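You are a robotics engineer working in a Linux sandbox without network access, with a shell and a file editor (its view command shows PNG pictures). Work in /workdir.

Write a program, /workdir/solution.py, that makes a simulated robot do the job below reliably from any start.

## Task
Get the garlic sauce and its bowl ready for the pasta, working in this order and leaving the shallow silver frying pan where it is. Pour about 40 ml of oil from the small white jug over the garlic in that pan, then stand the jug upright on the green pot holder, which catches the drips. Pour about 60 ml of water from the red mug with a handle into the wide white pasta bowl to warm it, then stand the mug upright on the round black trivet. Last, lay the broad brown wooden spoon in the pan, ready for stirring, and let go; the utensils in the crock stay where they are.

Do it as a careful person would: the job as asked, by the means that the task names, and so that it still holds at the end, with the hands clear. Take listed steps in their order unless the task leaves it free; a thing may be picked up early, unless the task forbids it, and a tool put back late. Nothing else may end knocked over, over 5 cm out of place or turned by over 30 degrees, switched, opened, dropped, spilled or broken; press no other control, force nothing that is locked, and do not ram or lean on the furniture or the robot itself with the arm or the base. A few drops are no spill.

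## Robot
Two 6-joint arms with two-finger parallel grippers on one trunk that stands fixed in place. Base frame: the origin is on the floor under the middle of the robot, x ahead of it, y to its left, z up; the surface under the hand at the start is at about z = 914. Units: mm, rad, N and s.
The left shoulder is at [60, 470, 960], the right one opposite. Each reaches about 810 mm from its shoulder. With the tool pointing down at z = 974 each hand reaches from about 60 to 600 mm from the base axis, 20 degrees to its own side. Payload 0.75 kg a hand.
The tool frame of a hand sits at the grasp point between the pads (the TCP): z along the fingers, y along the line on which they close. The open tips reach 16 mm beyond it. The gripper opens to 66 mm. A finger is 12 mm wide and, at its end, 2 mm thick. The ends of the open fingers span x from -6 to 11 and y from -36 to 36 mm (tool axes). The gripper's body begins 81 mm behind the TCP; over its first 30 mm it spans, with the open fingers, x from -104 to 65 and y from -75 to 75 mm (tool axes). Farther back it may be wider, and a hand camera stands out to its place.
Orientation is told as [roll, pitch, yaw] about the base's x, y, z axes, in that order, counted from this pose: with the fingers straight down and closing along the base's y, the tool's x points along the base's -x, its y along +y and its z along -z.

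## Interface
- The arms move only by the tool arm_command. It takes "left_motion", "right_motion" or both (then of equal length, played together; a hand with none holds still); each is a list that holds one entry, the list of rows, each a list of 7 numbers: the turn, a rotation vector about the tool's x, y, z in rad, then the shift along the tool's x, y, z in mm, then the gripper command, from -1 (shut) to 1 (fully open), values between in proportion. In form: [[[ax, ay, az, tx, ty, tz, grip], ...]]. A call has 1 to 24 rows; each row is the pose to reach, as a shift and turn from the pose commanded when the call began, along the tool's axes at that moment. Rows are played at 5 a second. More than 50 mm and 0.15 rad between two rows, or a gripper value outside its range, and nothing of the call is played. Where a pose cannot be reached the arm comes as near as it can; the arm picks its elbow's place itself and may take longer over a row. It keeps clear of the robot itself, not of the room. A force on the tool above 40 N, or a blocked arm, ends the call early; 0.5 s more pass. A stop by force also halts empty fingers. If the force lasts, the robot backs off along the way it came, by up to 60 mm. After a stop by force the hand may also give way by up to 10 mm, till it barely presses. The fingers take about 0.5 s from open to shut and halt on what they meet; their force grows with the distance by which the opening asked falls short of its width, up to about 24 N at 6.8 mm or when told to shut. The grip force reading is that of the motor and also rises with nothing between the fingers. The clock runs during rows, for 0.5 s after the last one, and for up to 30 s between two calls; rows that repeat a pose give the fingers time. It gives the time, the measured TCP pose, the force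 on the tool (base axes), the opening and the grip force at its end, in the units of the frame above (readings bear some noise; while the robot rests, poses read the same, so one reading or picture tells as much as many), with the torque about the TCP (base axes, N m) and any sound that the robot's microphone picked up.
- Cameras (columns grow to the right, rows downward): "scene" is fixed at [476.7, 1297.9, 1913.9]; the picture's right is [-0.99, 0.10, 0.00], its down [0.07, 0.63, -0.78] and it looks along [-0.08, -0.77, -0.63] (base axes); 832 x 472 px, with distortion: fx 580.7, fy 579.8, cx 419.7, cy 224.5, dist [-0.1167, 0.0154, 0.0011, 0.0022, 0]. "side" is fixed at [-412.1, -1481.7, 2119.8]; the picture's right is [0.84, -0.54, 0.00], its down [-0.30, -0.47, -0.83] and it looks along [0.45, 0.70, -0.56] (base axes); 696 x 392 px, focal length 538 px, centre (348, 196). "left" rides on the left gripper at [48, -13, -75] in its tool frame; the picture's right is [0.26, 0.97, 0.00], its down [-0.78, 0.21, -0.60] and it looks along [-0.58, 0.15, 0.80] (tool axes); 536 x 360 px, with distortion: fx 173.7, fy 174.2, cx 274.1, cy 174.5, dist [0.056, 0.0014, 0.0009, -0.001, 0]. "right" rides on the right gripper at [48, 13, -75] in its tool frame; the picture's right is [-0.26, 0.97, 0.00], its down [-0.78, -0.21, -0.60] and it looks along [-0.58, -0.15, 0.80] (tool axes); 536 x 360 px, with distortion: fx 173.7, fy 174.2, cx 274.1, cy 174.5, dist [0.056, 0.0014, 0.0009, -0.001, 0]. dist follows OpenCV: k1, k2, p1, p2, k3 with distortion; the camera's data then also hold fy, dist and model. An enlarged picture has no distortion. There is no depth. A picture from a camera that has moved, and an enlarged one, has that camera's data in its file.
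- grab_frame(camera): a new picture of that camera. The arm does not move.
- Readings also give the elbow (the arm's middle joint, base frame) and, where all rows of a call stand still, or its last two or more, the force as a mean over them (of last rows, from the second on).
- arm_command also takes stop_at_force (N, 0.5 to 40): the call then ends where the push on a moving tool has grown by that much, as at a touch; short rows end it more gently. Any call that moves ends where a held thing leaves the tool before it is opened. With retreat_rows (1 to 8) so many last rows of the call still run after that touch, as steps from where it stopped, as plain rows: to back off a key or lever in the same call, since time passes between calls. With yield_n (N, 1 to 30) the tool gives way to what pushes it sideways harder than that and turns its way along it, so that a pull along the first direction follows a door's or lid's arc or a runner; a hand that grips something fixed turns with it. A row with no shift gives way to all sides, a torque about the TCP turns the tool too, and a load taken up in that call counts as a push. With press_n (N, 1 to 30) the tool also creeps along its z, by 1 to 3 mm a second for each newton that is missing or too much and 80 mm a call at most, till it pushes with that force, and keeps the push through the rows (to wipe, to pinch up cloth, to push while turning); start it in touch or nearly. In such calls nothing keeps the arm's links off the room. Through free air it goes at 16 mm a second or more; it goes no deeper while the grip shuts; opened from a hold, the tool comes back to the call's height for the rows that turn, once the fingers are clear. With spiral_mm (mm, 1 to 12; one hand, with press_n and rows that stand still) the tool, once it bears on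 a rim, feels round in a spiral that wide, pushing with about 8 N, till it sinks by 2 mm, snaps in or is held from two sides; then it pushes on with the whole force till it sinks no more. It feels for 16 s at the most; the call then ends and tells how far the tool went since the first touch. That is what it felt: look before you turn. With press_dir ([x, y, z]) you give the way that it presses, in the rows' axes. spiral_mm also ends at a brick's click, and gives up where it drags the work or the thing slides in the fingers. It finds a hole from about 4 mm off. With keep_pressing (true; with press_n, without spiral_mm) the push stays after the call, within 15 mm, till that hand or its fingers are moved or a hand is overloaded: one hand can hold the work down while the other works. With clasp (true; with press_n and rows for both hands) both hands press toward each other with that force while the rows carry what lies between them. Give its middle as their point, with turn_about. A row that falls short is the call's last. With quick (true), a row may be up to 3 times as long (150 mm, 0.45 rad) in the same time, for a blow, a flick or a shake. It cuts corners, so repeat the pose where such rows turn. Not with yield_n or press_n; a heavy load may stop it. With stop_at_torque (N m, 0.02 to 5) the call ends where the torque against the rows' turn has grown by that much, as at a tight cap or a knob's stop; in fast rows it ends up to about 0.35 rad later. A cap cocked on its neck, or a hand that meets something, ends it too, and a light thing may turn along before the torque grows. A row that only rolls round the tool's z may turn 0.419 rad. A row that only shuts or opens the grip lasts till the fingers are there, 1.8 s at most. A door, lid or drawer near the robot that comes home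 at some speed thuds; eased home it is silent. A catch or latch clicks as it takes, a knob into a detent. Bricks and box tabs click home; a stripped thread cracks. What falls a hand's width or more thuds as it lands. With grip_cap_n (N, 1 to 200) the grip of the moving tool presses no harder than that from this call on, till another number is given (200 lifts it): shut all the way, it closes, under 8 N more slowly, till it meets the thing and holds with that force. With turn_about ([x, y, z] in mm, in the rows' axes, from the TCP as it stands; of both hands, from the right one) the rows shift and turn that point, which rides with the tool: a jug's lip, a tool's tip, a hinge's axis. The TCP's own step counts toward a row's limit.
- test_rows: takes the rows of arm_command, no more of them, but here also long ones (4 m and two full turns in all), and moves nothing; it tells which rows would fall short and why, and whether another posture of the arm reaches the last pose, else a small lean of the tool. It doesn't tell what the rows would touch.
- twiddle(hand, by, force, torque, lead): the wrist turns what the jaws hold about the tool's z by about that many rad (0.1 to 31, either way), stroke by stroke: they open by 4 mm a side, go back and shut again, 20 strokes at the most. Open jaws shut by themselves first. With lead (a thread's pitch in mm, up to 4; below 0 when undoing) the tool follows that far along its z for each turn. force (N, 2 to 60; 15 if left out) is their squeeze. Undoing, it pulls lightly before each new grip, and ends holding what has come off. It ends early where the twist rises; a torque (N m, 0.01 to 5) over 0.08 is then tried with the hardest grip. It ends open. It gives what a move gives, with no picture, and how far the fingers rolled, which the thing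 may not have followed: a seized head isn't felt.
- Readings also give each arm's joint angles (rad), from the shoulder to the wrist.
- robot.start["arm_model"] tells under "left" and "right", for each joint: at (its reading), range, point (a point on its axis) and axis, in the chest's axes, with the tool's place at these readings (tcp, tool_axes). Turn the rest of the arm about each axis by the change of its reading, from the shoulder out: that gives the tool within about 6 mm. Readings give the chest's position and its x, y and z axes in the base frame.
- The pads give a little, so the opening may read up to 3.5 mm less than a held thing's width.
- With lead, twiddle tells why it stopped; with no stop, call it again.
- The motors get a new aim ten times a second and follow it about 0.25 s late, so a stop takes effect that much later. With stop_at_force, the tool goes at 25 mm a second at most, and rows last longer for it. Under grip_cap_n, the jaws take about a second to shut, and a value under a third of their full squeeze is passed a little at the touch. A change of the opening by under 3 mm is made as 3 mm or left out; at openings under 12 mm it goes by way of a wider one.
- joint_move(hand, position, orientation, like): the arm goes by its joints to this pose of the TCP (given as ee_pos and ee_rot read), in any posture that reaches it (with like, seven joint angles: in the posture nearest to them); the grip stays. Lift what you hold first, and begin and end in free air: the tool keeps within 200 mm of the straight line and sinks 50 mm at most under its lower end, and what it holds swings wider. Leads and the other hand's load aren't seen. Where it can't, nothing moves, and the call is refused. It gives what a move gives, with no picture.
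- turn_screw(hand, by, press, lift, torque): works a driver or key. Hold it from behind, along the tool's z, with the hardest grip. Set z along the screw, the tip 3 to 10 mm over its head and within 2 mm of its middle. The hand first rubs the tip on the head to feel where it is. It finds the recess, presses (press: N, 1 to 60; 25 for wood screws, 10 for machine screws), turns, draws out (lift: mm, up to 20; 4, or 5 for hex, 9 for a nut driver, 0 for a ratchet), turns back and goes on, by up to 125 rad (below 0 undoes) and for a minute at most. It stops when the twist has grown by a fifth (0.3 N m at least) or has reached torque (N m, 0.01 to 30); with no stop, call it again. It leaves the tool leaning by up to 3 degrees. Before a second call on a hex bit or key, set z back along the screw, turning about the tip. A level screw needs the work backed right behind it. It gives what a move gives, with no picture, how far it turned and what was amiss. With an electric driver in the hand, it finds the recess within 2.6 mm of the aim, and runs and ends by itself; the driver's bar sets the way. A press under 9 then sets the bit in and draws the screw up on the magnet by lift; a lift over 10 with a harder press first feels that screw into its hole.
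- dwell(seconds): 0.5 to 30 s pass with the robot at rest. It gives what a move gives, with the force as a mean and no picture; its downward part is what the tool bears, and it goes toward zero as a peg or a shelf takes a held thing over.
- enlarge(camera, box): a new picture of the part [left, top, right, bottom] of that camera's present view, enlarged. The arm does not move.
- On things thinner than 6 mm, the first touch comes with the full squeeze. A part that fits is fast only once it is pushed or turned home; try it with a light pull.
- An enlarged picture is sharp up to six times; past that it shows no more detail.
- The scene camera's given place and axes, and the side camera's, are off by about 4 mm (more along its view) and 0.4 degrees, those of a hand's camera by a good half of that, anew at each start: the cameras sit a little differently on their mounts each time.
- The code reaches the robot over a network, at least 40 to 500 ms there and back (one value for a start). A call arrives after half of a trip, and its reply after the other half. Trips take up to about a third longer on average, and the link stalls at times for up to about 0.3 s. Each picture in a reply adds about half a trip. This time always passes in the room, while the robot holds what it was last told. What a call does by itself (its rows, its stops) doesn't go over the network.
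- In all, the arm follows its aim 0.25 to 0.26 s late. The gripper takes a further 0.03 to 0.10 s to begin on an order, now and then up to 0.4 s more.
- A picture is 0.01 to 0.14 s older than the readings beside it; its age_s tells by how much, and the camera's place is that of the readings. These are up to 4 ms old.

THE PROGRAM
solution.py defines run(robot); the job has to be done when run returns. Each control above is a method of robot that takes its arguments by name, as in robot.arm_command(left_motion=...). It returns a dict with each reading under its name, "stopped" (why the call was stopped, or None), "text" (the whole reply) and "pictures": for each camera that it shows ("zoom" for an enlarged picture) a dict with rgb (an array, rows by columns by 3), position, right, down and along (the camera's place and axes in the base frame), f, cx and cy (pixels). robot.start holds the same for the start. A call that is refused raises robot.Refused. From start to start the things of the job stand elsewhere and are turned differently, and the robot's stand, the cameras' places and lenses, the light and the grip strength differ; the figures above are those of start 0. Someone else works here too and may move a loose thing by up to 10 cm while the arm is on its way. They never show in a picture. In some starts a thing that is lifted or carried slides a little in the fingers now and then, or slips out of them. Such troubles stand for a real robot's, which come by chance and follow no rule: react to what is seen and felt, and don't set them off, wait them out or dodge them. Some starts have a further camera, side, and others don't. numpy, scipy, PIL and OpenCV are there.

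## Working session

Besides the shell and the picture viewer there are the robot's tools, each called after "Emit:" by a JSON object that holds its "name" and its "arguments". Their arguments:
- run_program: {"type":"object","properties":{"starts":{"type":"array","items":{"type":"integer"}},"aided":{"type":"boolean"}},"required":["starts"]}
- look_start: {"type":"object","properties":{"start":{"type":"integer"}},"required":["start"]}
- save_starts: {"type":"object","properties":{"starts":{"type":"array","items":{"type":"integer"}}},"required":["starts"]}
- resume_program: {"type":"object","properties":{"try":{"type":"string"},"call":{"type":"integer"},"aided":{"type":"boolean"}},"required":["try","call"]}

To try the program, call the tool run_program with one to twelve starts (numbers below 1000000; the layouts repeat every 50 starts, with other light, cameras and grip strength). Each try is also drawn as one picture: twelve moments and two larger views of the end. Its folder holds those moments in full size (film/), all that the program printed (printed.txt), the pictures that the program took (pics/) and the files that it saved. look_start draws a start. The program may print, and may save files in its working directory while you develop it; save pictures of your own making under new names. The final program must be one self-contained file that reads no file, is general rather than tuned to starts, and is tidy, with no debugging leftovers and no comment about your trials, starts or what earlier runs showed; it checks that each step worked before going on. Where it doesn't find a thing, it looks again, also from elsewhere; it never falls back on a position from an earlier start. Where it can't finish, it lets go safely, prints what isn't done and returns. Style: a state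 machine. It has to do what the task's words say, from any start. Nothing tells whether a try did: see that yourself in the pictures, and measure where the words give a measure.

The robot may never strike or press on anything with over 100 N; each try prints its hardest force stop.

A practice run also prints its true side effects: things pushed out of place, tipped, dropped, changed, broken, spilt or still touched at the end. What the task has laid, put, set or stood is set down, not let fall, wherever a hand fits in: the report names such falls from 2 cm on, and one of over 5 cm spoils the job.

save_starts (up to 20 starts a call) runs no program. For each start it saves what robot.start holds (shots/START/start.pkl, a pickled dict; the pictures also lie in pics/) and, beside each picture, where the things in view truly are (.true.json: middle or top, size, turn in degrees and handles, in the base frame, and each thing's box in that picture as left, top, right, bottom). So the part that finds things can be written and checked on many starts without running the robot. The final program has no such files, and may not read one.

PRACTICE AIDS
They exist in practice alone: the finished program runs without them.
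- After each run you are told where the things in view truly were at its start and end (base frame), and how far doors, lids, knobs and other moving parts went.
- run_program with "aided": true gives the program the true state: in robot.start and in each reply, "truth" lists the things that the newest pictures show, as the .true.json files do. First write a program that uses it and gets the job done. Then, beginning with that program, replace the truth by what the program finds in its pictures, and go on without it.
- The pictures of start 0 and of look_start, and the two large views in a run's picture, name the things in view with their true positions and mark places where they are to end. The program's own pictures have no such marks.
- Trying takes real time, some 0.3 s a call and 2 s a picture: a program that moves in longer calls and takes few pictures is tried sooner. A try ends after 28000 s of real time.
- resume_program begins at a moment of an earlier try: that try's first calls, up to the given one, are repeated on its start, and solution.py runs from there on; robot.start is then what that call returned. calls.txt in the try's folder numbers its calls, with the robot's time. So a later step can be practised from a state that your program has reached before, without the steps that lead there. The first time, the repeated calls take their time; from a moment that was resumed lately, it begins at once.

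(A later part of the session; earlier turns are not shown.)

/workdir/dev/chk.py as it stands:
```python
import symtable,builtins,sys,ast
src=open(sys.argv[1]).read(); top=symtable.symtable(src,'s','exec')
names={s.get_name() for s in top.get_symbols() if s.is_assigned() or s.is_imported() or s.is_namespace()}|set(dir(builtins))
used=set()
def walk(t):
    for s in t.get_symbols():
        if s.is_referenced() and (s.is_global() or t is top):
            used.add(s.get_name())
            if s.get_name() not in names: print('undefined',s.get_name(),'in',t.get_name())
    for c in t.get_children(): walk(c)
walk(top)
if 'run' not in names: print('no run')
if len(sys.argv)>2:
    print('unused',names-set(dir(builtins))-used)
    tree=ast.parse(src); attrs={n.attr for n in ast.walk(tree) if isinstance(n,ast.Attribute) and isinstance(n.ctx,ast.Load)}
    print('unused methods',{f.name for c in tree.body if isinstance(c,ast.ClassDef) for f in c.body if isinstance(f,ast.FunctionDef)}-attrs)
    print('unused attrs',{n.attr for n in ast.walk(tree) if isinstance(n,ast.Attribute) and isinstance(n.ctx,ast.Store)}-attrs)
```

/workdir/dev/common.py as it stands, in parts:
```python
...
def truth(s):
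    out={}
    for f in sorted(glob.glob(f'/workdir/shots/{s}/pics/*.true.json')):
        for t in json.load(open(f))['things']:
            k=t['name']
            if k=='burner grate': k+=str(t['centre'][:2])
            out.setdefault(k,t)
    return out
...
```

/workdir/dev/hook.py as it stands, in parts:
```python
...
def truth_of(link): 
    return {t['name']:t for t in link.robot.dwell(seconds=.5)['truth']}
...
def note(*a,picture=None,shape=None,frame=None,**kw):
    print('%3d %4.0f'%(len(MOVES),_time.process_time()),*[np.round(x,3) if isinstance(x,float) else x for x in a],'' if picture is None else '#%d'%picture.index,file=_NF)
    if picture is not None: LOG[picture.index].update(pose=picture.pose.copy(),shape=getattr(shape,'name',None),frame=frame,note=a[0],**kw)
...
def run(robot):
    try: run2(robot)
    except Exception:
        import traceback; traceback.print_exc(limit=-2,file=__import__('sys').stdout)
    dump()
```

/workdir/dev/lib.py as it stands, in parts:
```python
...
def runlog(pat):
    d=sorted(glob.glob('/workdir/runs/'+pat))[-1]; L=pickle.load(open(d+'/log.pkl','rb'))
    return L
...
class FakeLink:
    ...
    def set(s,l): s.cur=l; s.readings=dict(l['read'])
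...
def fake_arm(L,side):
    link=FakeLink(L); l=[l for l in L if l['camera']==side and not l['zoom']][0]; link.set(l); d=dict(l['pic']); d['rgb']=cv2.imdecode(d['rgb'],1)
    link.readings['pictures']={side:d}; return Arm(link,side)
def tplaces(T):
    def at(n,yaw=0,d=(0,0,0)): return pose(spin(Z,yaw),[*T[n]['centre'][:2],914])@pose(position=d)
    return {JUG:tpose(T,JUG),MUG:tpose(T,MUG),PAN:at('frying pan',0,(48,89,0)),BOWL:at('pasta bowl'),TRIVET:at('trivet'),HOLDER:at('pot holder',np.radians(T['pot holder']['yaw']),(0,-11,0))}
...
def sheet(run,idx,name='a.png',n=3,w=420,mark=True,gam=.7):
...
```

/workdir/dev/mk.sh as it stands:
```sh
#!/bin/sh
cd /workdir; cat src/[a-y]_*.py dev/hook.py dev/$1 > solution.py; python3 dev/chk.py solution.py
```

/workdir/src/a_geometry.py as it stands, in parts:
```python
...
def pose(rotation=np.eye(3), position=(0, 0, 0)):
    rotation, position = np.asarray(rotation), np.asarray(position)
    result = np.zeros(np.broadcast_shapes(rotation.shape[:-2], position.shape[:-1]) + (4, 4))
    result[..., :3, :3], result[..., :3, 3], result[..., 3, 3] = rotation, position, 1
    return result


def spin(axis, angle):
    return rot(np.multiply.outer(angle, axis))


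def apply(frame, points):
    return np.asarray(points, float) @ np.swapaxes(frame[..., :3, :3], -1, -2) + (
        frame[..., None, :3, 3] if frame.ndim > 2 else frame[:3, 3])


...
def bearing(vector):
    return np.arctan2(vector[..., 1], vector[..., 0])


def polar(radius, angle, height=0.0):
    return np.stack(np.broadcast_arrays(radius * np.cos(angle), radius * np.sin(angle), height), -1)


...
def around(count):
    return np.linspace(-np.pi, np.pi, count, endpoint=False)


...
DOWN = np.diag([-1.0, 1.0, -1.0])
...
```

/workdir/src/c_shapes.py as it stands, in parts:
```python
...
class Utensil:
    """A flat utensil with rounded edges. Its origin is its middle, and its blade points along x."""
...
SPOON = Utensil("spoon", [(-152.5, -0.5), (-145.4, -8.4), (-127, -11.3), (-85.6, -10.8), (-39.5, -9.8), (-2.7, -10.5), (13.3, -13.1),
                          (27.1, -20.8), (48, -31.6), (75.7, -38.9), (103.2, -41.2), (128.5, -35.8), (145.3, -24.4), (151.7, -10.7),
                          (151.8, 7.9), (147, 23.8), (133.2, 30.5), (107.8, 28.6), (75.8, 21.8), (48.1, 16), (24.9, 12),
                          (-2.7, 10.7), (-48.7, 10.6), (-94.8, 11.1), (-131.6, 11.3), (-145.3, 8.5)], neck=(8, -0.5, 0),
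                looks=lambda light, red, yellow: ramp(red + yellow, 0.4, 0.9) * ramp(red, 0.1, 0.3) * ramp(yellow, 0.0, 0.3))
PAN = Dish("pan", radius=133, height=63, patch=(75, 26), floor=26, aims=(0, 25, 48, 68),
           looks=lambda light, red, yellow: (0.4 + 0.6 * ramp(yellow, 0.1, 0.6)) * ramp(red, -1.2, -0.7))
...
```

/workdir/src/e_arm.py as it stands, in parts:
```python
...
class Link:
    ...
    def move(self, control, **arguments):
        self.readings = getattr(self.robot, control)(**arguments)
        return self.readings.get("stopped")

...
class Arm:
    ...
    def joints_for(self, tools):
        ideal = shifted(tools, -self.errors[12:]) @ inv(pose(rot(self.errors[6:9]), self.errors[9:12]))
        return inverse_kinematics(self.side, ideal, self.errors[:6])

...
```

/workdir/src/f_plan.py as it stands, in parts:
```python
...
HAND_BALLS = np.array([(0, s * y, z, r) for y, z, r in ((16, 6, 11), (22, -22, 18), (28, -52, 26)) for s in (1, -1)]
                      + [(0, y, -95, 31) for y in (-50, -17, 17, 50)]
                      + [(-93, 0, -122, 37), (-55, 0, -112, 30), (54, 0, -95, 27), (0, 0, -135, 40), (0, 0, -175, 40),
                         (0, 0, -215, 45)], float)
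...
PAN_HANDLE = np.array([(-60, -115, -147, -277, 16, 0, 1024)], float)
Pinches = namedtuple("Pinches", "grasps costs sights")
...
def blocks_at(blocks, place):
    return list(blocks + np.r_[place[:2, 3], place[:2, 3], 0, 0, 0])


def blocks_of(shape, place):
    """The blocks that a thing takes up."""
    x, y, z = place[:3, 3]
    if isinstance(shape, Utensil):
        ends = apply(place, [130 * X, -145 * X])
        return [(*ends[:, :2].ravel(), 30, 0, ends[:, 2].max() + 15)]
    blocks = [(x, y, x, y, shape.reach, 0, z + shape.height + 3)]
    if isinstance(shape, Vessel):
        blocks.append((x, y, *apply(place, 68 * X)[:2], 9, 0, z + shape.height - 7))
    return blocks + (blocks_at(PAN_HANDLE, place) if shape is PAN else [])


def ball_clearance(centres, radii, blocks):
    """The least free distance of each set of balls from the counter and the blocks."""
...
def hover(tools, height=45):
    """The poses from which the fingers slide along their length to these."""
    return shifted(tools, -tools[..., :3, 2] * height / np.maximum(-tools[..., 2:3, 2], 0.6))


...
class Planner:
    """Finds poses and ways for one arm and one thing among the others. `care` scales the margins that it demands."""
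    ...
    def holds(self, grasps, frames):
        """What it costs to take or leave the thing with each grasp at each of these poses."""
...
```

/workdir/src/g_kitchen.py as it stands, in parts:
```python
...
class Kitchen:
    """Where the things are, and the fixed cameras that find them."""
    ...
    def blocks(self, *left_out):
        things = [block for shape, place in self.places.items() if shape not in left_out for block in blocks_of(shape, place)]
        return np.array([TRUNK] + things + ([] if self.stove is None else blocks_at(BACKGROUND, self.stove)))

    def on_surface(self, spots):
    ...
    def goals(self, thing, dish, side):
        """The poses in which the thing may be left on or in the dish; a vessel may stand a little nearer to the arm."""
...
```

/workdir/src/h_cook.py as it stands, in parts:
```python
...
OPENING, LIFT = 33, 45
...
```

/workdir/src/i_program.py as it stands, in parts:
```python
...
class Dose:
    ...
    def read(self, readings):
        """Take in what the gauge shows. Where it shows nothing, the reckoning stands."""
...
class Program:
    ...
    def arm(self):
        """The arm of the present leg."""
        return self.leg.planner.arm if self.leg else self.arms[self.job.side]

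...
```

```bash
cd /workdir; cat > dev/e18.py <<'E'
import os
def variant(n):
    for k in range(1000):
        try: os.mkdir('/tmp/var_%s_%d'%(TAG,k)); return k%n
        except FileExistsError: pass
TAG='b'
V=[dict(st=30,cy=-5,across=.05,along=.5,yaw=-.17,cam=-1,op=46),dict(st=-118,cy=0,across=0,along=-.4,yaw=0,cam=1,op=36),dict(st=30,cy=-5,across=.05,along=.5,yaw=-.17,cam=1,op=46)]
def run2(robot):
    global neck_pinches,OPENING,BACKGROUND
    v=V[variant(len(V))]; print(v); OPENING=v['op']; Utensil.gaps=(10,45)
    BACKGROUND=BACKGROUND[[0,3,4,5,6,7,8]]
    def neck_pinches(utensil,eye):
        for flip in (0,np.pi):
            g=pose(spin(Z,v['yaw'])@spin(X,-v['across'])@spin(Y,v['along'])@DOWN@spin(Z,flip),[v['st'],v['cy'],0])@pose(position=-6*Z)
            if g[0,0]*v['cam']>0: return Pinches(g[None],np.zeros(1),np.zeros(1))
    p=Program(robot); p.jobs=p.jobs[2:]; p.job=p.jobs[0]; p.PATIENCE=0; c=p.cook
    f0=c.feel
    def feel(arm):
        for k in range(2):
            f0(arm); t=truth_of(c.link).get('wooden spoon'); C=arm.carried
            note('  truth',t and (t['centre'],t['yaw'],t['tilt']),'est',C[:3,3],'yaw %.0f'%np.degrees(bearing(-C[:3,0])),C[:3,2],arm.gap)
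            if k==0: c.link.move('dwell',seconds=3)
    c.feel=feel
    p.run()
E
dev/mk.sh e18.py; python3 - <<'E'
import numpy as np
from scipy.spatial.transform import Rotation as R
print(R.from_rotvec([-.05,0,0]).as_matrix()@R.from_rotvec([0,.5,0]).as_matrix()@[0,0,-1])
E
```

```text
[-0.47942554 -0.04386085 -0.87648581]
```

Emit:
{"name": "run_program", "arguments": {"starts": [3,53,103], "aided": true}}

```text
start 3: the program ran to its end; ended at 68 s after 39 calls; force stops 0; side effects: none; picture: runs/033_start3/film.png
truly, at the start (base frame, mm): milk jug middle [357.0, 157.0, 964.0], turned -165.0 degrees; frying pan middle [429.0, -192.0, 978.0], turned -118.0 degrees; pot holder middle [410.0, 330.0, 920.0], turned -90.0 degrees; mug middle [535.0, 180.0, 961.0], turned -178.0 degrees; pasta bowl middle [408.0, 608.0, 936.0], turned -95.0 degrees; trivet middle [610.0, 330.0, 923.0], turned -90.0 degrees; wooden spoon middle [588.0, -494.0, 943.0], turned -90.0 degrees; burner grate middle [472.0, -538.0, 922.0], turned -90.0 degrees; front right burner knob middle [303.0, -519.0, 838.0], turned to 0.0 degrees (shut 0.0, open 165.0); back right burner knob middle [303.0, -619.0, 838.0], turned to 0.0 degrees (shut 0.0, open 165.0); oven knob middle [303.0, -317.0, 838.0], turned to 0.0 degrees (shut 0.0, open 265.0); stock pot lid middle [699.0, -538.0, 1094.0], turned 0.0 degrees; back left burner knob middle [303.0, -15.0, 838.0], turned to 0.0 degrees (shut 0.0, open 165.0); stock pot middle [699.0, -538.0, 1003.0], turned 0.0 degrees
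truly, at the end (base frame, mm): milk jug middle [357.0, 157.0, 964.0], turned -165.0 degrees; frying pan middle [429.0, -192.0, 978.0], turned -118.0 degrees; pot holder middle [410.0, 330.0, 920.0], turned -90.0 degrees; mug middle [535.0, 180.0, 961.0], turned -178.0 degrees; pasta bowl middle [408.0, 608.0, 936.0], turned -95.0 degrees; trivet middle [610.0, 330.0, 923.0], turned -90.0 degrees; wooden spoon middle [588.0, -494.0, 943.0], turned -90.0 degrees
truly, parts that move: front right burner knob turns from 0 (shut) to 165 (open) degrees: 0 at the start, 0 to 0 on the way, 0 at the end; back right burner knob turns from 0 (shut) to 165 (open) degrees: 0 at the start, 0 to 0 on the way, 0 at the end; oven knob turns from 0 (shut) to 265 (open) degrees: 0 at the start, 0 to 0 on the way, 0 at the end; back left burner knob turns from 0 (shut) to 165 (open) degrees: 0 at the start, 0 to 0 on the way, 0 at the end; front left burner knob turns from 0 (shut) to 165 (open) degrees: 0 at the start, 0 to 0 on the way, 0 at the end
{'st': 30, 'cy': -5, 'across': 0.05, 'along': 0.5, 'yaw': -0.17, 'cam': -1, 'op': 46}
PLAN: no way was found for the spoon
Not done: the spoon is not known to rest on the pan.

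start 53: the program ran to its end; ended at 100 s after 62 calls; force stops 0; side effects: none; picture: runs/033_start53/film.png
truly, at the start (base frame, mm): milk jug middle [357.0, 157.0, 964.0], turned -165.0 degrees; frying pan middle [429.0, -192.0, 978.0], turned -118.0 degrees; pot holder middle [410.0, 330.0, 920.0], turned -90.0 degrees; mug middle [535.0, 180.0, 961.0], turned -178.0 degrees; pasta bowl middle [408.0, 608.0, 936.0], turned -95.0 degrees; trivet middle [610.0, 330.0, 923.0], turned -90.0 degrees; wooden spoon middle [588.0, -494.0, 943.0], turned -90.0 degrees; burner grate middle [472.0, -538.0, 922.0], turned -90.0 degrees; front right burner knob middle [303.0, -519.0, 838.0], turned to 0.0 degrees (shut 0.0, open 165.0); back right burner knob middle [303.0, -619.0, 838.0], turned to 0.0 degrees (shut 0.0, open 165.0); oven knob middle [303.0, -317.0, 838.0], turned to 0.0 degrees (shut 0.0, open 265.0); back left burner knob middle [303.0, -15.0, 838.0], turned to 0.0 degrees (shut 0.0, open 165.0); stock pot lid middle [699.0, -538.0, 1094.0], turned 0.0 degrees; burner grate middle [472.0, -100.0, 922.0], turned -90.0 degrees; stock pot middle [699.0, -538.0, 1003.0], turned 0.0 degrees
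truly, at the end (base frame, mm): milk jug middle [357.0, 157.0, 964.0], turned -165.0 degrees; frying pan middle [430.0, -188.0, 978.0], turned -117.0 degrees; pot holder middle [410.0, 330.0, 920.0], turned -90.0 degrees; mug middle [535.0, 180.0, 961.0], turned -178.0 degrees; pasta bowl middle [408.0, 608.0, 936.0], turned -95.0 degrees; trivet middle [610.0, 330.0, 923.0], turned -90.0 degrees; wooden spoon middle [528.0, -354.0, 921.0], turned -101.0 degrees
truly, parts that move: front right burner knob turns from 0 (shut) to 165 (open) degrees: 0 at the start, 0 to 0 on the way, 0 at the end; back right burner knob turns from 0 (shut) to 165 (open) degrees: 0 at the start, 0 to 0 on the way, 0 at the end; oven knob turns from 0 (shut) to 265 (open) degrees: 0 at the start, 0 to 0 on the way, 0 at the end; back left burner knob turns from 0 (shut) to 165 (open) degrees: 0 at the start, 0 to 0 on the way, 0 at the end; front left burner knob turns from 0 (shut) to 165 (open) degrees: 0 at the start, 0 to 0 on the way, 0 at the end; sink unit cupboard drawer slides from 0 (shut) to 515 (open) mm: 0 at the start, 0 to 0 on the way, 0 at the end
{'st': -118, 'cy': 0, 'across': 0, 'along': -0.4, 'yaw': 0, 'cam': 1, 'op': 36}
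CARRY: the right arm stopped in row 24 (right hand): the held thing left the tool; the commanded pose is now the measured one
Not done: the spoon is not known to rest on the pan.

start 103: the program ran to its end; ended at 68 s after 39 calls; force stops 0; side effects: none; picture: runs/033_start103/film.png
truly, at the start (base frame, mm): milk jug middle [357.0, 157.0, 964.0], turned -165.0 degrees; frying pan middle [429.0, -192.0, 978.0], turned -118.0 degrees; pot holder middle [410.0, 330.0, 920.0], turned -90.0 degrees; mug middle [535.0, 180.0, 961.0], turned -178.0 degrees; pasta bowl middle [408.0, 608.0, 936.0], turned -95.0 degrees; trivet middle [610.0, 330.0, 923.0], turned -90.0 degrees; wooden spoon middle [588.0, -494.0, 943.0], turned -90.0 degrees; burner grate middle [472.0, -538.0, 922.0], turned -90.0 degrees; front right burner knob middle [303.0, -519.0, 838.0], turned to 0.0 degrees (shut 0.0, open 165.0); back right burner knob middle [303.0, -619.0, 838.0], turned to 0.0 degrees (shut 0.0, open 165.0); oven knob middle [303.0, -317.0, 838.0], turned to 0.0 degrees (shut 0.0, open 265.0); stock pot lid middle [699.0, -538.0, 1094.0], turned 0.0 degrees; back left burner knob middle [303.0, -15.0, 838.0], turned to 0.0 degrees (shut 0.0, open 165.0); stock pot middle [699.0, -538.0, 1003.0], turned 0.0 degrees; burner grate middle [472.0, -100.0, 922.0], turned -90.0 degrees
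truly, at the end (base frame, mm): milk jug middle [357.0, 157.0, 964.0], turned -165.0 degrees; frying pan middle [429.0, -192.0, 978.0], turned -118.0 degrees; pot holder middle [410.0, 330.0, 920.0], turned -90.0 degrees; mug middle [535.0, 180.0, 961.0], turned -178.0 degrees; pasta bowl middle [408.0, 608.0, 936.0], turned -95.0 degrees; trivet middle [610.0, 330.0, 923.0], turned -90.0 degrees; wooden spoon middle [588.0, -494.0, 943.0], turned -90.0 degrees; back right burner knob middle [303.0, -619.0, 838.0], turned to 0.0 degrees (shut 0.0, open 165.0)
truly, parts that move: front right burner knob turns from 0 (shut) to 165 (open) degrees: 0 at the start, 0 to 0 on the way, 0 at the end; back right burner knob turns from 0 (shut) to 165 (open) degrees: 0 at the start, 0 to 0 on the way, 0 at the end; oven knob turns from 0 (shut) to 265 (open) degrees: 0 at the start, 0 to 0 on the way, 0 at the end; back left burner knob turns from 0 (shut) to 165 (open) degrees: 0 at the start, 0 to 0 on the way, 0 at the end; front left burner knob turns from 0 (shut) to 165 (open) degrees: 0 at the start, 0 to 0 on the way, 0 at the end
{'st': 30, 'cy': -5, 'across': 0.05, 'along': 0.5, 'yaw': -0.17, 'cam': 1, 'op': 46}
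PLAN: no way was found for the spoon
Not done: the spoon is not known to rest on the pan.
```

```bash
cd /workdir; export OMP_NUM_THREADS=1; grep -v -e dish -e 'examine [jm]' runs/033_start53/notes.txt | cut -c1-170; grep -e 'examine s' -e plan runs/033_start3/notes.txt | cut -c1-170 | head -5
```

```text
  0    0 STATE CALIBRATE spoon 
 17    3 STATE SURVEY spoon 
 19   15 examine spoon [ 566. -492.  944.] 0.648 [ 575.86 -495.81  948.15] [-0.36  0.08  0.93] #17
 19   15 STATE PLAN spoon 
 19   15 plan 1 0 0.0 right axis [ 0.39  0.   -0.92] cam -105 place [ 473.65 -184.48  971.34] yaw 90 
 19   15 STATE APPROACH spoon 
 20   16 look spoon support 0.53 shift [ 0.44  0.29  2.65  8.78 -2.31 -7.38] #18
 20   16 STATE TAKE spoon 
 23   16 look spoon support 0.53 shift [ 0.04 -0.08  0.88 -0.03  0.09 -1.82] #19
 23   16 miss [ 0.28 -0.41  0.64  1.32 -0.85 -2.01] [-7.7, 2.9, -0.8] 
 25   16 look spoon support 0.51 shift [ 0.09 -0.03  0.21  0.26  0.61 -0.74] #20
 25   16 miss [-0.16 -0.36 -0.19  2.1   1.73 -0.22] [-3.8, 3.4, -8.6] 
 29   16 look spoon support 0.51 shift [ 0.08  0.04  0.13 -0.16  1.41 -0.43] #21
 29   16 miss [ 0.13  0.09 -0.03 -0.43  1.28  0.38] [-11.7, 5.8, 0.1] 
 30   16 gap 20.7 
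 31   16 in hand support 0.46 [ 0.13  0.27 -2.67] tip [-118.19    0.23   -3.45] tilt 20.9 gap 20.7 #22
 31   16   truth ([574.0, -495.0, 966.0], -92.0, 21) est [ 571.08 -496.42  980.63] yaw -93 [-0.35  0.05  0.93] 20.7 
 32   17 in hand support 0.43 [ 0.01 -0.13  1.67] tip [-118.22    0.2    -3.58] tilt 21.3 gap 20.7 #23
 32   17   truth ([575.0, -496.0, 968.0], -92.0, 21) est [ 568.59 -496.94  983.19] yaw -92 [-0.36  0.06  0.93] 20.7 
 32   17 STATE PLAN spoon 
 32   17 plan 1 0 0.0 right axis [ 0.39  0.01 -0.92] cam -106 place [ 473.65 -184.48  971.34] yaw 90 
 32   17 STATE CARRY spoon 
 33   17 STATE GIVE_UP spoon 
 19   15 examine spoon [ 572. -492.  944.] 0.636 [ 578.97 -496.17  948.04] [-0.37  0.04  0.93] #17
 19   15 plan 1 0 inf None 
 19   15 plan 0.5 0 inf None 
 19   15 plan 0 0 inf None 
 19   15 plan -0.5 0 inf None 
```

```bash
cd /workdir; export OMP_NUM_THREADS=1; ls runs/033_start53/film; sed -n '40,62p' runs/033_start53/calls.txt | cut -c1-150; cat > dev/t31.py <<'E'
from lib import *
sheet('033_start53',[18,21,22,23],n=2,w=600)
E
cd dev; python3 t31.py
```

```text
00_0s.png
01_15s.png
02_20s.png
03_30s.png
04_43s.png
05_48s.png
06_54s.png
07_61s.png
08_73s.png
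09_87s.png
10_94s.png
11_100s.png
40 67.1 s arm_command
41 69.5 s arm_command
42 70.5 s arm_command
43 70.6 s enlarge
44 71.9 s arm_command
45 73.0 s arm_command
46 73.0 s enlarge
47 74.4 s arm_command
48 75.4 s arm_command
49 76.4 s arm_command
50 77.4 s arm_command
51 77.5 s enlarge
52 79.5 s arm_command
53 81.9 s arm_command
54 82.0 s grab_frame
55 83.3 s dwell
56 86.9 s dwell
57 86.9 s grab_frame
58 88.2 s dwell
59 94.3 s arm_command
60 97.1 s arm_command
61 98.8 s joint_move
62 100.5 s joint_move
```

View /workdir/viz/a.png

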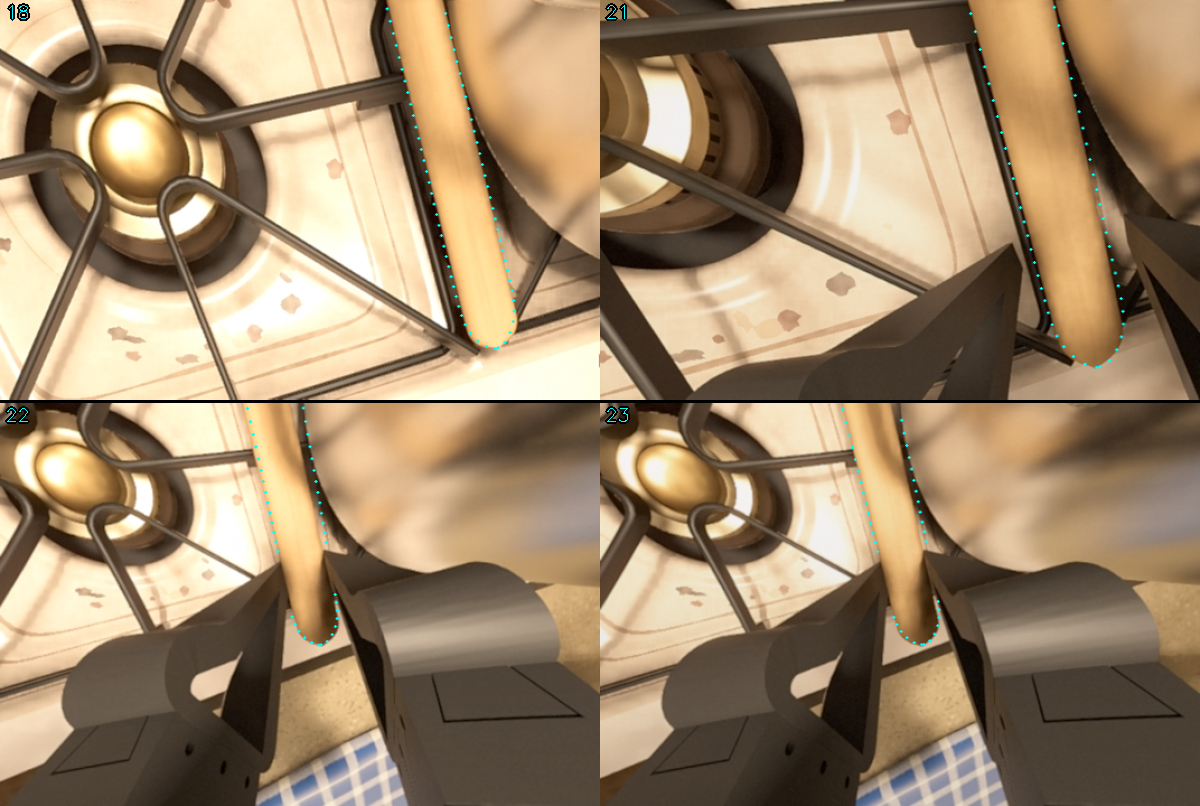

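View /workdir/runs/033_start53/film.png

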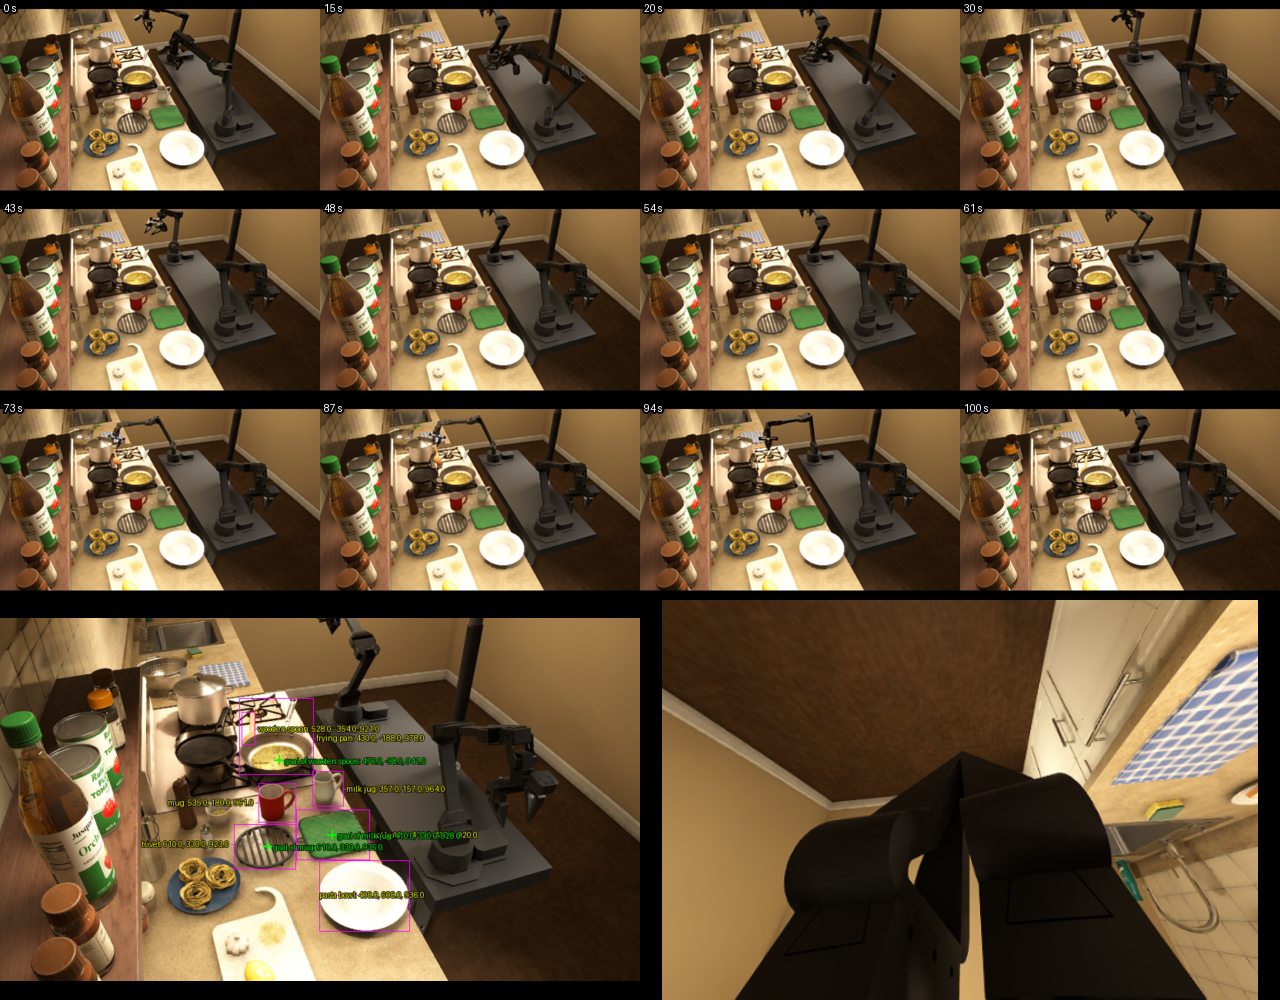

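```bash
cd /workdir; export OMP_NUM_THREADS=1; python3 - <<'E'
import re
s=open('src/f_plan.py').read()
s=s.replace("""                      + [(0, y, -95, 31) for y in (-50, -17, 17, 50)]
""","""                      + [(x, s * y, -95, r) for x, y, r in ((14, 61, 22), (-14, 61, 22), (0, 22, 31)) for s in (1, -1)]
""")
open('src/f_plan.py','w').write(s)
E
cat > dev/t33.py <<'E'
from lib import *
L=runlog('033_start3'); arm=fake_arm(L,'right'); arm.errors=L[-1]['errors']['right']; print(arm.errors)
F0=pose(spin(Y,-np.radians(21))@spin(Z,np.pi/2),[588,-494,943])
K=Kitchen.__new__(Kitchen); K.places=tplaces(truth(3)); K.stove=K.places[PAN]
B=K.blocks(SPOON); goals=K.goals(SPOON,PAN,'right'); print(len(goals.frames),np.degrees(bearing(goals.frames[:,:3,0])).round())
for st,cy,yaw in ((14,-1,0),(30,-5,-.17)):
 for across in (.05,.15):
  for along in (.3,.45,.6):
    for flip in (0,np.pi):
        g=pose(spin(Z,yaw)@spin(X,-across)@spin(Y,along)@DOWN@spin(Z,flip),[st,cy,0])@pose(position=-6*Z)
        T=F0@g; j,sl=arm.joints_for(np.array([hover(T),T]))
        cl=[ball_clearance(apply(T,b[None,:3]),b[3],B) for b in HAND_BALLS[6:]]
        h=Planner(arm,SPOON,B,0).holds([g],goals.frames)[0]
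        print(st,across,along,'cam%+d'%np.sign(g[0,0]),j[1],sl,'clear %.0f ball %d'%(min(cl),6+np.argmin(cl)),'goals',np.isfinite(h).sum())
E
cd dev; python3 t33.py
```

```text
[ 0.01 -0.   -0.   -0.04 -0.   -0.05 -0.    0.   -0.   -0.13  0.1   0.2  -0.17  0.44 -0.51]
30 [-120. -120. -105. -105.  -90.  -90.  -75.  -75.  -60.  -60.  -45.  -45.  -30.  -30.  -15.  -15.    0.    0.   15.   15.   30.   30.   45.   45.   90.   90.  105.  105.
  120.  120.]
14 0.05 0.3 cam-1 [ 0.1   0.38  1.51 -0.39  0.92 -1.14] [0.93 0.82] clear -13 ball 7 goals 2
14 0.05 0.3 cam+1 [ 0.1   0.39  1.5  -0.39  0.93  2.  ] [0.93 0.83] clear -13 ball 8 goals 3
14 0.05 0.45 cam-1 [ 0.16  0.42  1.48 -0.57  1.01 -0.98] [0.89 0.8 ] clear -7 ball 14 goals 0
14 0.05 0.45 cam+1 [ 0.16  0.43  1.48 -0.58  1.02  2.16] [0.89 0.8 ] clear -5 ball 8 goals 4
14 0.05 0.6 cam-1 [ 0.21  0.47  1.45 -0.73  1.11 -0.85] [0.83 0.75] clear 2 ball 14 goals 0
14 0.05 0.6 cam+1 [ 0.21  0.48  1.44 -0.73  1.12  2.29] [0.78 0.74] clear 4 ball 8 goals 0
14 0.15 0.3 cam-1 [ 0.1   0.34  1.61 -0.47  0.79 -1.04] [0.79 0.68] clear -4 ball 7 goals 1
14 0.15 0.3 cam+1 [ 0.1   0.34  1.61 -0.47  0.8   2.11] [0.8  0.69] clear -4 ball 8 goals 1
14 0.15 0.45 cam-1 [ 0.16  0.38  1.58 -0.66  0.89 -0.85] [0.91 0.79] clear 2 ball 14 goals 0
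14 0.15 0.45 cam+1 [ 0.17  0.38  1.57 -0.66  0.9   2.29] [0.78 0.76] clear 4 ball 8 goals 2
14 0.15 0.6 cam-1 [ 0.22  0.44  1.54 -0.81  1.02 -0.72] [0.88 0.78] clear 10 ball 14 goals 0
14 0.15 0.6 cam+1 [ 0.22  0.44  1.53 -0.81  1.03  2.42] [0.65 0.63] clear 11 ball 8 goals 0
30 0.05 0.3 cam-1 [ 0.13  0.43  1.42 -0.37  1.02 -0.98] [0.88 0.79] clear -14 ball 7 goals 2
30 0.05 0.3 cam+1 [ 0.13  0.43  1.41 -0.37  1.03  2.17] [0.87 0.79] clear -14 ball 8 goals 5
30 0.05 0.45 cam-1 [ 0.18  0.48  1.36 -0.52  1.14 -0.86] [0.81 0.74] clear -6 ball 7 goals 0
30 0.05 0.45 cam+1 [ 0.19  0.49  1.35 -0.52  1.15  2.28] [0.79 0.73] clear -6 ball 8 goals 5
30 0.05 0.6 cam-1 [ 0.23  0.55  1.29 -0.64  1.27 -0.78] [0.72 0.67] clear 2 ball 7 goals 0
30 0.05 0.6 cam+1 [ 0.23  0.56  1.28 -0.64  1.28  2.36] [0.71 0.67] clear 2 ball 8 goals 0
30 0.15 0.3 cam-1 [ 0.14  0.38  1.52 -0.46  0.9  -0.86] [0.91 0.8 ] clear -4 ball 7 goals 1
30 0.15 0.3 cam+1 [ 0.14  0.39  1.52 -0.46  0.91  2.28] [0.79 0.78] clear -4 ball 8 goals 4
30 0.15 0.45 cam-1 [ 0.2   0.44  1.46 -0.61  1.03 -0.74] [0.87 0.78] clear 3 ball 7 goals 0
30 0.15 0.45 cam+1 [ 0.2   0.44  1.45 -0.6   1.04  2.4 ] [0.66 0.65] clear 3 ball 8 goals 0
30 0.15 0.6 cam-1 [ 0.25  0.51  1.38 -0.72  1.18 -0.65] [0.78 0.71] clear 10 ball 7 goals 0
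30 0.15 0.6 cam+1 [ 0.25  0.52  1.37 -0.72  1.19  2.49] [0.59 0.57] clear 10 ball 8 goals 0
```

```bash
cd /workdir; export OMP_NUM_THREADS=1; python3 - <<'E'
s=open('src/f_plan.py').read()
s=s.replace('''def blocks_of(shape, place):
    """The blocks that a thing takes up."""
''','''def blocks_of(shape, place, hollow):
    """The blocks that a thing takes up. The pan counts as full to the rim unless it is to be hollow."""
''')
s=s.replace('''    return blocks + (blocks_at(PAN_HANDLE, place) if shape is PAN else [])
''','''    if shape is PAN and hollow:
        rim = apply(place, polar(shape.reach - 6, around(10)))[:, :2]
        blocks = [(*a, *b, 6, 0, z + shape.height) for a, b in zip(rim, np.roll(rim, 1, 0))] + [(x, y, x, y, shape.reach, 0, z + shape.floor)]
    return blocks + (blocks_at(PAN_HANDLE, place) if shape is PAN else [])
''')
open('src/f_plan.py','w').write(s)
s=open('src/g_kitchen.py').read()
s=s.replace('''        things = [block for shape, place in self.places.items() if shape not in left_out for block in blocks_of(shape, place)]
''','''        things = [block for shape, place in self.places.items() if shape not in left_out
                  for block in blocks_of(shape, place, SPOON in left_out)]
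''')
open('src/g_kitchen.py','w').write(s)
E
cd dev; python3 t33.py | cut -c1-22,70- | awk 'NR>2' | paste - - ; cd ..; sed -i "s/^TAG='b'/TAG='c'/; s/^V=.*/V=[dict(st=30,cy=-5,across=.08,along=.5,yaw=-.17,cam=-1,op=44),dict(st=30,cy=-5,across=.08,along=.5,yaw=-.17,cam=1,op=44),dict(st=14,cy=-1.2,across=.1,along=.55,yaw=0,cam=1,op=32)]/" dev/e18.py; dev/mk.sh e18.py
```

```text
  120.  120.]	14 0.05 0.3 cam-1 [ 0.lear -13 ball 7 goals 2
14 0.05 0.3 cam+1 [ 0.lear -13 ball 8 goals 3	14 0.05 0.45 cam-1 [ 0clear -7 ball 14 goals 2
14 0.05 0.45 cam+1 [ 0clear -5 ball 8 goals 4	14 0.05 0.6 cam-1 [ 0.lear 2 ball 14 goals 0
14 0.05 0.6 cam+1 [ 0.lear 4 ball 8 goals 2	14 0.15 0.3 cam-1 [ 0.lear -4 ball 7 goals 1
14 0.15 0.3 cam+1 [ 0.lear -4 ball 8 goals 1	14 0.15 0.45 cam-1 [ 0clear 2 ball 14 goals 1
14 0.15 0.45 cam+1 [ 0clear 4 ball 8 goals 2	14 0.15 0.6 cam-1 [ 0.lear 10 ball 14 goals 0
14 0.15 0.6 cam+1 [ 0.lear 11 ball 8 goals 2	30 0.05 0.3 cam-1 [ 0.lear -14 ball 7 goals 2
30 0.05 0.3 cam+1 [ 0.lear -14 ball 8 goals 5	30 0.05 0.45 cam-1 [ 0clear -6 ball 7 goals 0
30 0.05 0.45 cam+1 [ 0clear -6 ball 8 goals 5	30 0.05 0.6 cam-1 [ 0.lear 2 ball 7 goals 0
30 0.05 0.6 cam+1 [ 0.lear 2 ball 8 goals 1	30 0.15 0.3 cam-1 [ 0.lear -4 ball 7 goals 1
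30 0.15 0.3 cam+1 [ 0.lear -4 ball 8 goals 4	30 0.15 0.45 cam-1 [ 0clear 3 ball 7 goals 0
30 0.15 0.45 cam+1 [ 0clear 3 ball 8 goals 3	30 0.15 0.6 cam-1 [ 0.lear 10 ball 7 goals 0
30 0.15 0.6 cam+1 [ 0.lear 10 ball 8 goals 1	
```

Emit:
{"name": "run_program", "arguments": {"starts": [3,53,103], "aided": true}}

```text
start 3: the program ran to its end; ended at 71 s after 39 calls; force stops 0; side effects: none; picture: runs/034_start3/film.png
truly, at the start (base frame, mm): milk jug middle [357.0, 157.0, 964.0], turned -165.0 degrees; frying pan middle [429.0, -192.0, 978.0], turned -118.0 degrees; pot holder middle [410.0, 330.0, 920.0], turned -90.0 degrees; mug middle [535.0, 180.0, 961.0], turned -178.0 degrees; pasta bowl middle [408.0, 608.0, 936.0], turned -95.0 degrees; trivet middle [610.0, 330.0, 923.0], turned -90.0 degrees; wooden spoon middle [588.0, -494.0, 943.0], turned -90.0 degrees; burner grate middle [472.0, -538.0, 922.0], turned -90.0 degrees; front right burner knob middle [303.0, -519.0, 838.0], turned to 0.0 degrees (shut 0.0, open 165.0); back right burner knob middle [303.0, -619.0, 838.0], turned to 0.0 degrees (shut 0.0, open 165.0); oven knob middle [303.0, -317.0, 838.0], turned to 0.0 degrees (shut 0.0, open 265.0); stock pot lid middle [699.0, -538.0, 1094.0], turned 0.0 degrees; back left burner knob middle [303.0, -15.0, 838.0], turned to 0.0 degrees (shut 0.0, open 165.0); stock pot middle [699.0, -538.0, 1003.0], turned 0.0 degrees
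truly, at the end (base frame, mm): milk jug middle [357.0, 157.0, 964.0], turned -165.0 degrees; frying pan middle [429.0, -192.0, 978.0], turned -118.0 degrees; pot holder middle [410.0, 330.0, 920.0], turned -90.0 degrees; mug middle [535.0, 180.0, 961.0], turned -178.0 degrees; pasta bowl middle [408.0, 608.0, 936.0], turned -95.0 degrees; trivet middle [610.0, 330.0, 923.0], turned -90.0 degrees; wooden spoon middle [588.0, -494.0, 943.0], turned -90.0 degrees
truly, parts that move: front right burner knob turns from 0 (shut) to 165 (open) degrees: 0 at the start, 0 to 0 on the way, 0 at the end; back right burner knob turns from 0 (shut) to 165 (open) degrees: 0 at the start, 0 to 0 on the way, 0 at the end; oven knob turns from 0 (shut) to 265 (open) degrees: 0 at the start, 0 to 0 on the way, 0 at the end; back left burner knob turns from 0 (shut) to 165 (open) degrees: 0 at the start, 0 to 0 on the way, 0 at the end; front left burner knob turns from 0 (shut) to 165 (open) degrees: 0 at the start, 0 to 0 on the way, 0 at the end
{'st': 30, 'cy': -5, 'across': 0.08, 'along': 0.5, 'yaw': -0.17, 'cam': 1, 'op': 44}
PLAN: no way was found for the spoon
Not done: the spoon is not known to rest on the pan.

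start 53: the program ran to its end; ended at 68 s after 39 calls; force stops 0; side effects: none; picture: runs/034_start53/film.png
truly, at the start (base frame, mm): milk jug middle [357.0, 157.0, 964.0], turned -165.0 degrees; frying pan middle [429.0, -192.0, 978.0], turned -118.0 degrees; pot holder middle [410.0, 330.0, 920.0], turned -90.0 degrees; mug middle [535.0, 180.0, 961.0], turned -178.0 degrees; pasta bowl middle [408.0, 608.0, 936.0], turned -95.0 degrees; trivet middle [610.0, 330.0, 923.0], turned -90.0 degrees; wooden spoon middle [588.0, -494.0, 943.0], turned -90.0 degrees; burner grate middle [472.0, -538.0, 922.0], turned -90.0 degrees; front right burner knob middle [303.0, -519.0, 838.0], turned to 0.0 degrees (shut 0.0, open 165.0); back right burner knob middle [303.0, -619.0, 838.0], turned to 0.0 degrees (shut 0.0, open 165.0); oven knob middle [303.0, -317.0, 838.0], turned to 0.0 degrees (shut 0.0, open 265.0); back left burner knob middle [303.0, -15.0, 838.0], turned to 0.0 degrees (shut 0.0, open 165.0); stock pot lid middle [699.0, -538.0, 1094.0], turned 0.0 degrees; burner grate middle [472.0, -100.0, 922.0], turned -90.0 degrees; stock pot middle [699.0, -538.0, 1003.0], turned 0.0 degrees
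truly, at the end (base frame, mm): milk jug middle [357.0, 157.0, 964.0], turned -165.0 degrees; frying pan middle [429.0, -192.0, 978.0], turned -118.0 degrees; pot holder middle [410.0, 330.0, 920.0], turned -90.0 degrees; mug middle [535.0, 180.0, 961.0], turned -178.0 degrees; pasta bowl middle [408.0, 608.0, 936.0], turned -95.0 degrees; trivet middle [610.0, 330.0, 923.0], turned -90.0 degrees; wooden spoon middle [588.0, -494.0, 943.0], turned -90.0 degrees
truly, parts that move: front right burner knob turns from 0 (shut) to 165 (open) degrees: 0 at the start, 0 to 0 on the way, 0 at the end; back right burner knob turns from 0 (shut) to 165 (open) degrees: 0 at the start, 0 to 0 on the way, 0 at the end; oven knob turns from 0 (shut) to 265 (open) degrees: 0 at the start, 0 to 0 on the way, 0 at the end; back left burner knob turns from 0 (shut) to 165 (open) degrees: 0 at the start, 0 to 0 on the way, 0 at the end; front left burner knob turns from 0 (shut) to 165 (open) degrees: 0 at the start, 0 to 0 on the way, 0 at the end
{'st': 30, 'cy': -5, 'across': 0.08, 'along': 0.5, 'yaw': -0.17, 'cam': -1, 'op': 44}
PLAN: no way was found for the spoon
Not done: the spoon is not known to rest on the pan.

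start 103: the program ran to its end; ended at 69 s after 39 calls; force stops 0; side effects: none; picture: runs/034_start103/film.png
truly, at the start (base frame, mm): milk jug middle [357.0, 157.0, 964.0], turned -165.0 degrees; frying pan middle [429.0, -192.0, 978.0], turned -118.0 degrees; pot holder middle [410.0, 330.0, 920.0], turned -90.0 degrees; mug middle [535.0, 180.0, 961.0], turned -178.0 degrees; pasta bowl middle [408.0, 608.0, 936.0], turned -95.0 degrees; trivet middle [610.0, 330.0, 923.0], turned -90.0 degrees; wooden spoon middle [588.0, -494.0, 943.0], turned -90.0 degrees; burner grate middle [472.0, -538.0, 922.0], turned -90.0 degrees; front right burner knob middle [303.0, -519.0, 838.0], turned to 0.0 degrees (shut 0.0, open 165.0); back right burner knob middle [303.0, -619.0, 838.0], turned to 0.0 degrees (shut 0.0, open 165.0); oven knob middle [303.0, -317.0, 838.0], turned to 0.0 degrees (shut 0.0, open 265.0); stock pot lid middle [699.0, -538.0, 1094.0], turned 0.0 degrees; back left burner knob middle [303.0, -15.0, 838.0], turned to 0.0 degrees (shut 0.0, open 165.0); stock pot middle [699.0, -538.0, 1003.0], turned 0.0 degrees; burner grate middle [472.0, -100.0, 922.0], turned -90.0 degrees
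truly, at the end (base frame, mm): milk jug middle [357.0, 157.0, 964.0], turned -165.0 degrees; frying pan middle [429.0, -192.0, 978.0], turned -118.0 degrees; pot holder middle [410.0, 330.0, 920.0], turned -90.0 degrees; mug middle [535.0, 180.0, 961.0], turned -178.0 degrees; pasta bowl middle [408.0, 608.0, 936.0], turned -95.0 degrees; trivet middle [610.0, 330.0, 923.0], turned -90.0 degrees; wooden spoon middle [588.0, -494.0, 943.0], turned -90.0 degrees; back right burner knob middle [303.0, -619.0, 838.0], turned to 0.0 degrees (shut 0.0, open 165.0)
truly, parts that move: front right burner knob turns from 0 (shut) to 165 (open) degrees: 0 at the start, 0 to 0 on the way, 0 at the end; back right burner knob turns from 0 (shut) to 165 (open) degrees: 0 at the start, 0 to 0 on the way, 0 at the end; oven knob turns from 0 (shut) to 265 (open) degrees: 0 at the start, 0 to 0 on the way, 0 at the end; back left burner knob turns from 0 (shut) to 165 (open) degrees: 0 at the start, 0 to 0 on the way, 0 at the end; front left burner knob turns from 0 (shut) to 165 (open) degrees: 0 at the start, 0 to 0 on the way, 0 at the end
{'st': 14, 'cy': -1.2, 'across': 0.1, 'along': 0.55, 'yaw': 0, 'cam': 1, 'op': 32}
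PLAN: no way was found for the spoon
Not done: the spoon is not known to rest on the pan.
```

```bash
cd /workdir; for d in runs/034*; do echo $d; head -1 $d/printed.txt; grep -v -e dish -e 'examine [jm]' -e STATE $d/notes.txt | cut -c1-150 | head -40; done
```

```text
runs/034_start103
{'st': 14, 'cy': -1.2, 'across': 0.1, 'along': 0.55, 'yaw': 0, 'cam': 1, 'op': 32}
 19   16 examine spoon [ 560. -450.  944.] 0.431 [ 559.77 -446.25  941.23] [-0.26  0.03 -0.97] #17
 19   16 plan 1 0 inf None 
 19   16 plan 0.5 0 inf None 
 19   16 plan 0 0 inf None 
 19   16 plan -0.5 0 inf None 
runs/034_start3
{'st': 30, 'cy': -5, 'across': 0.08, 'along': 0.5, 'yaw': -0.17, 'cam': 1, 'op': 44}
 19   16 examine spoon [ 566. -492.  944.] 0.645 [ 576.9  -496.15  947.55] [-0.36  0.05  0.93] #17
 19   17 plan 1 0 inf None 
 19   17 plan 0.5 0 inf None 
 19   18 plan 0 0 inf None 
 19   18 plan -0.5 0 inf None 
runs/034_start53
{'st': 30, 'cy': -5, 'across': 0.08, 'along': 0.5, 'yaw': -0.17, 'cam': -1, 'op': 44}
 19   15 examine spoon [ 566. -468.  944.] 0.637 [ 570.08 -497.27  953.35] [-0.24  0.02  0.97] #17
 19   15 plan 1 0 inf None 
 19   15 plan 0.5 0 inf None 
 19   15 plan 0 0 inf None 
 19   15 plan -0.5 0 inf None 
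```

```bash
cd /workdir; export OMP_NUM_THREADS=1; cat > dev/t34.py <<'E'
from lib import *
L=runlog('033_start3'); arm=fake_arm(L,'right'); arm.errors*=0
o=np.array([np.array(truth(s)['frying pan']['centre'][:2])-[429,-192] for s in range(40)])
print(Counter(map(tuple,o.astype(int).tolist())))
for d in sorted(set(map(tuple,o.astype(int).tolist()))):
    if d[0]<90: continue
    F0=pose(spin(Y,-np.radians(21))@spin(Z,np.pi/2),[588+d[0],-494+d[1],943]); r=[]
    for across,along in ((.08,.5),(.15,.45),(.3,.3),(.3,.45),(.45,.3),(.6,0)):
        g=pose(spin(X,-across)@spin(Y,along)@DOWN,[25,-4,0])@pose(position=-6*Z); T=F0@g
        r.append(arm.joints_for(T)[0][2])
    print(d,np.array(r))
E
cd dev; python3 t34.py
```

```text
Counter({(0, 0): 15, (0, 50): 7, (-50, -50): 4, (-50, 0): 4, (50, 50): 3, (-50, 50): 2, (150, -50): 1, (50, -150): 1, (0, -100): 1, (100, -100): 1, (50, 0): 1})
(100, -100) [0.86 0.98 1.21 1.18 1.37 1.49]
(150, -50) [0.2  0.2  0.81 0.74 1.05 1.24]
```

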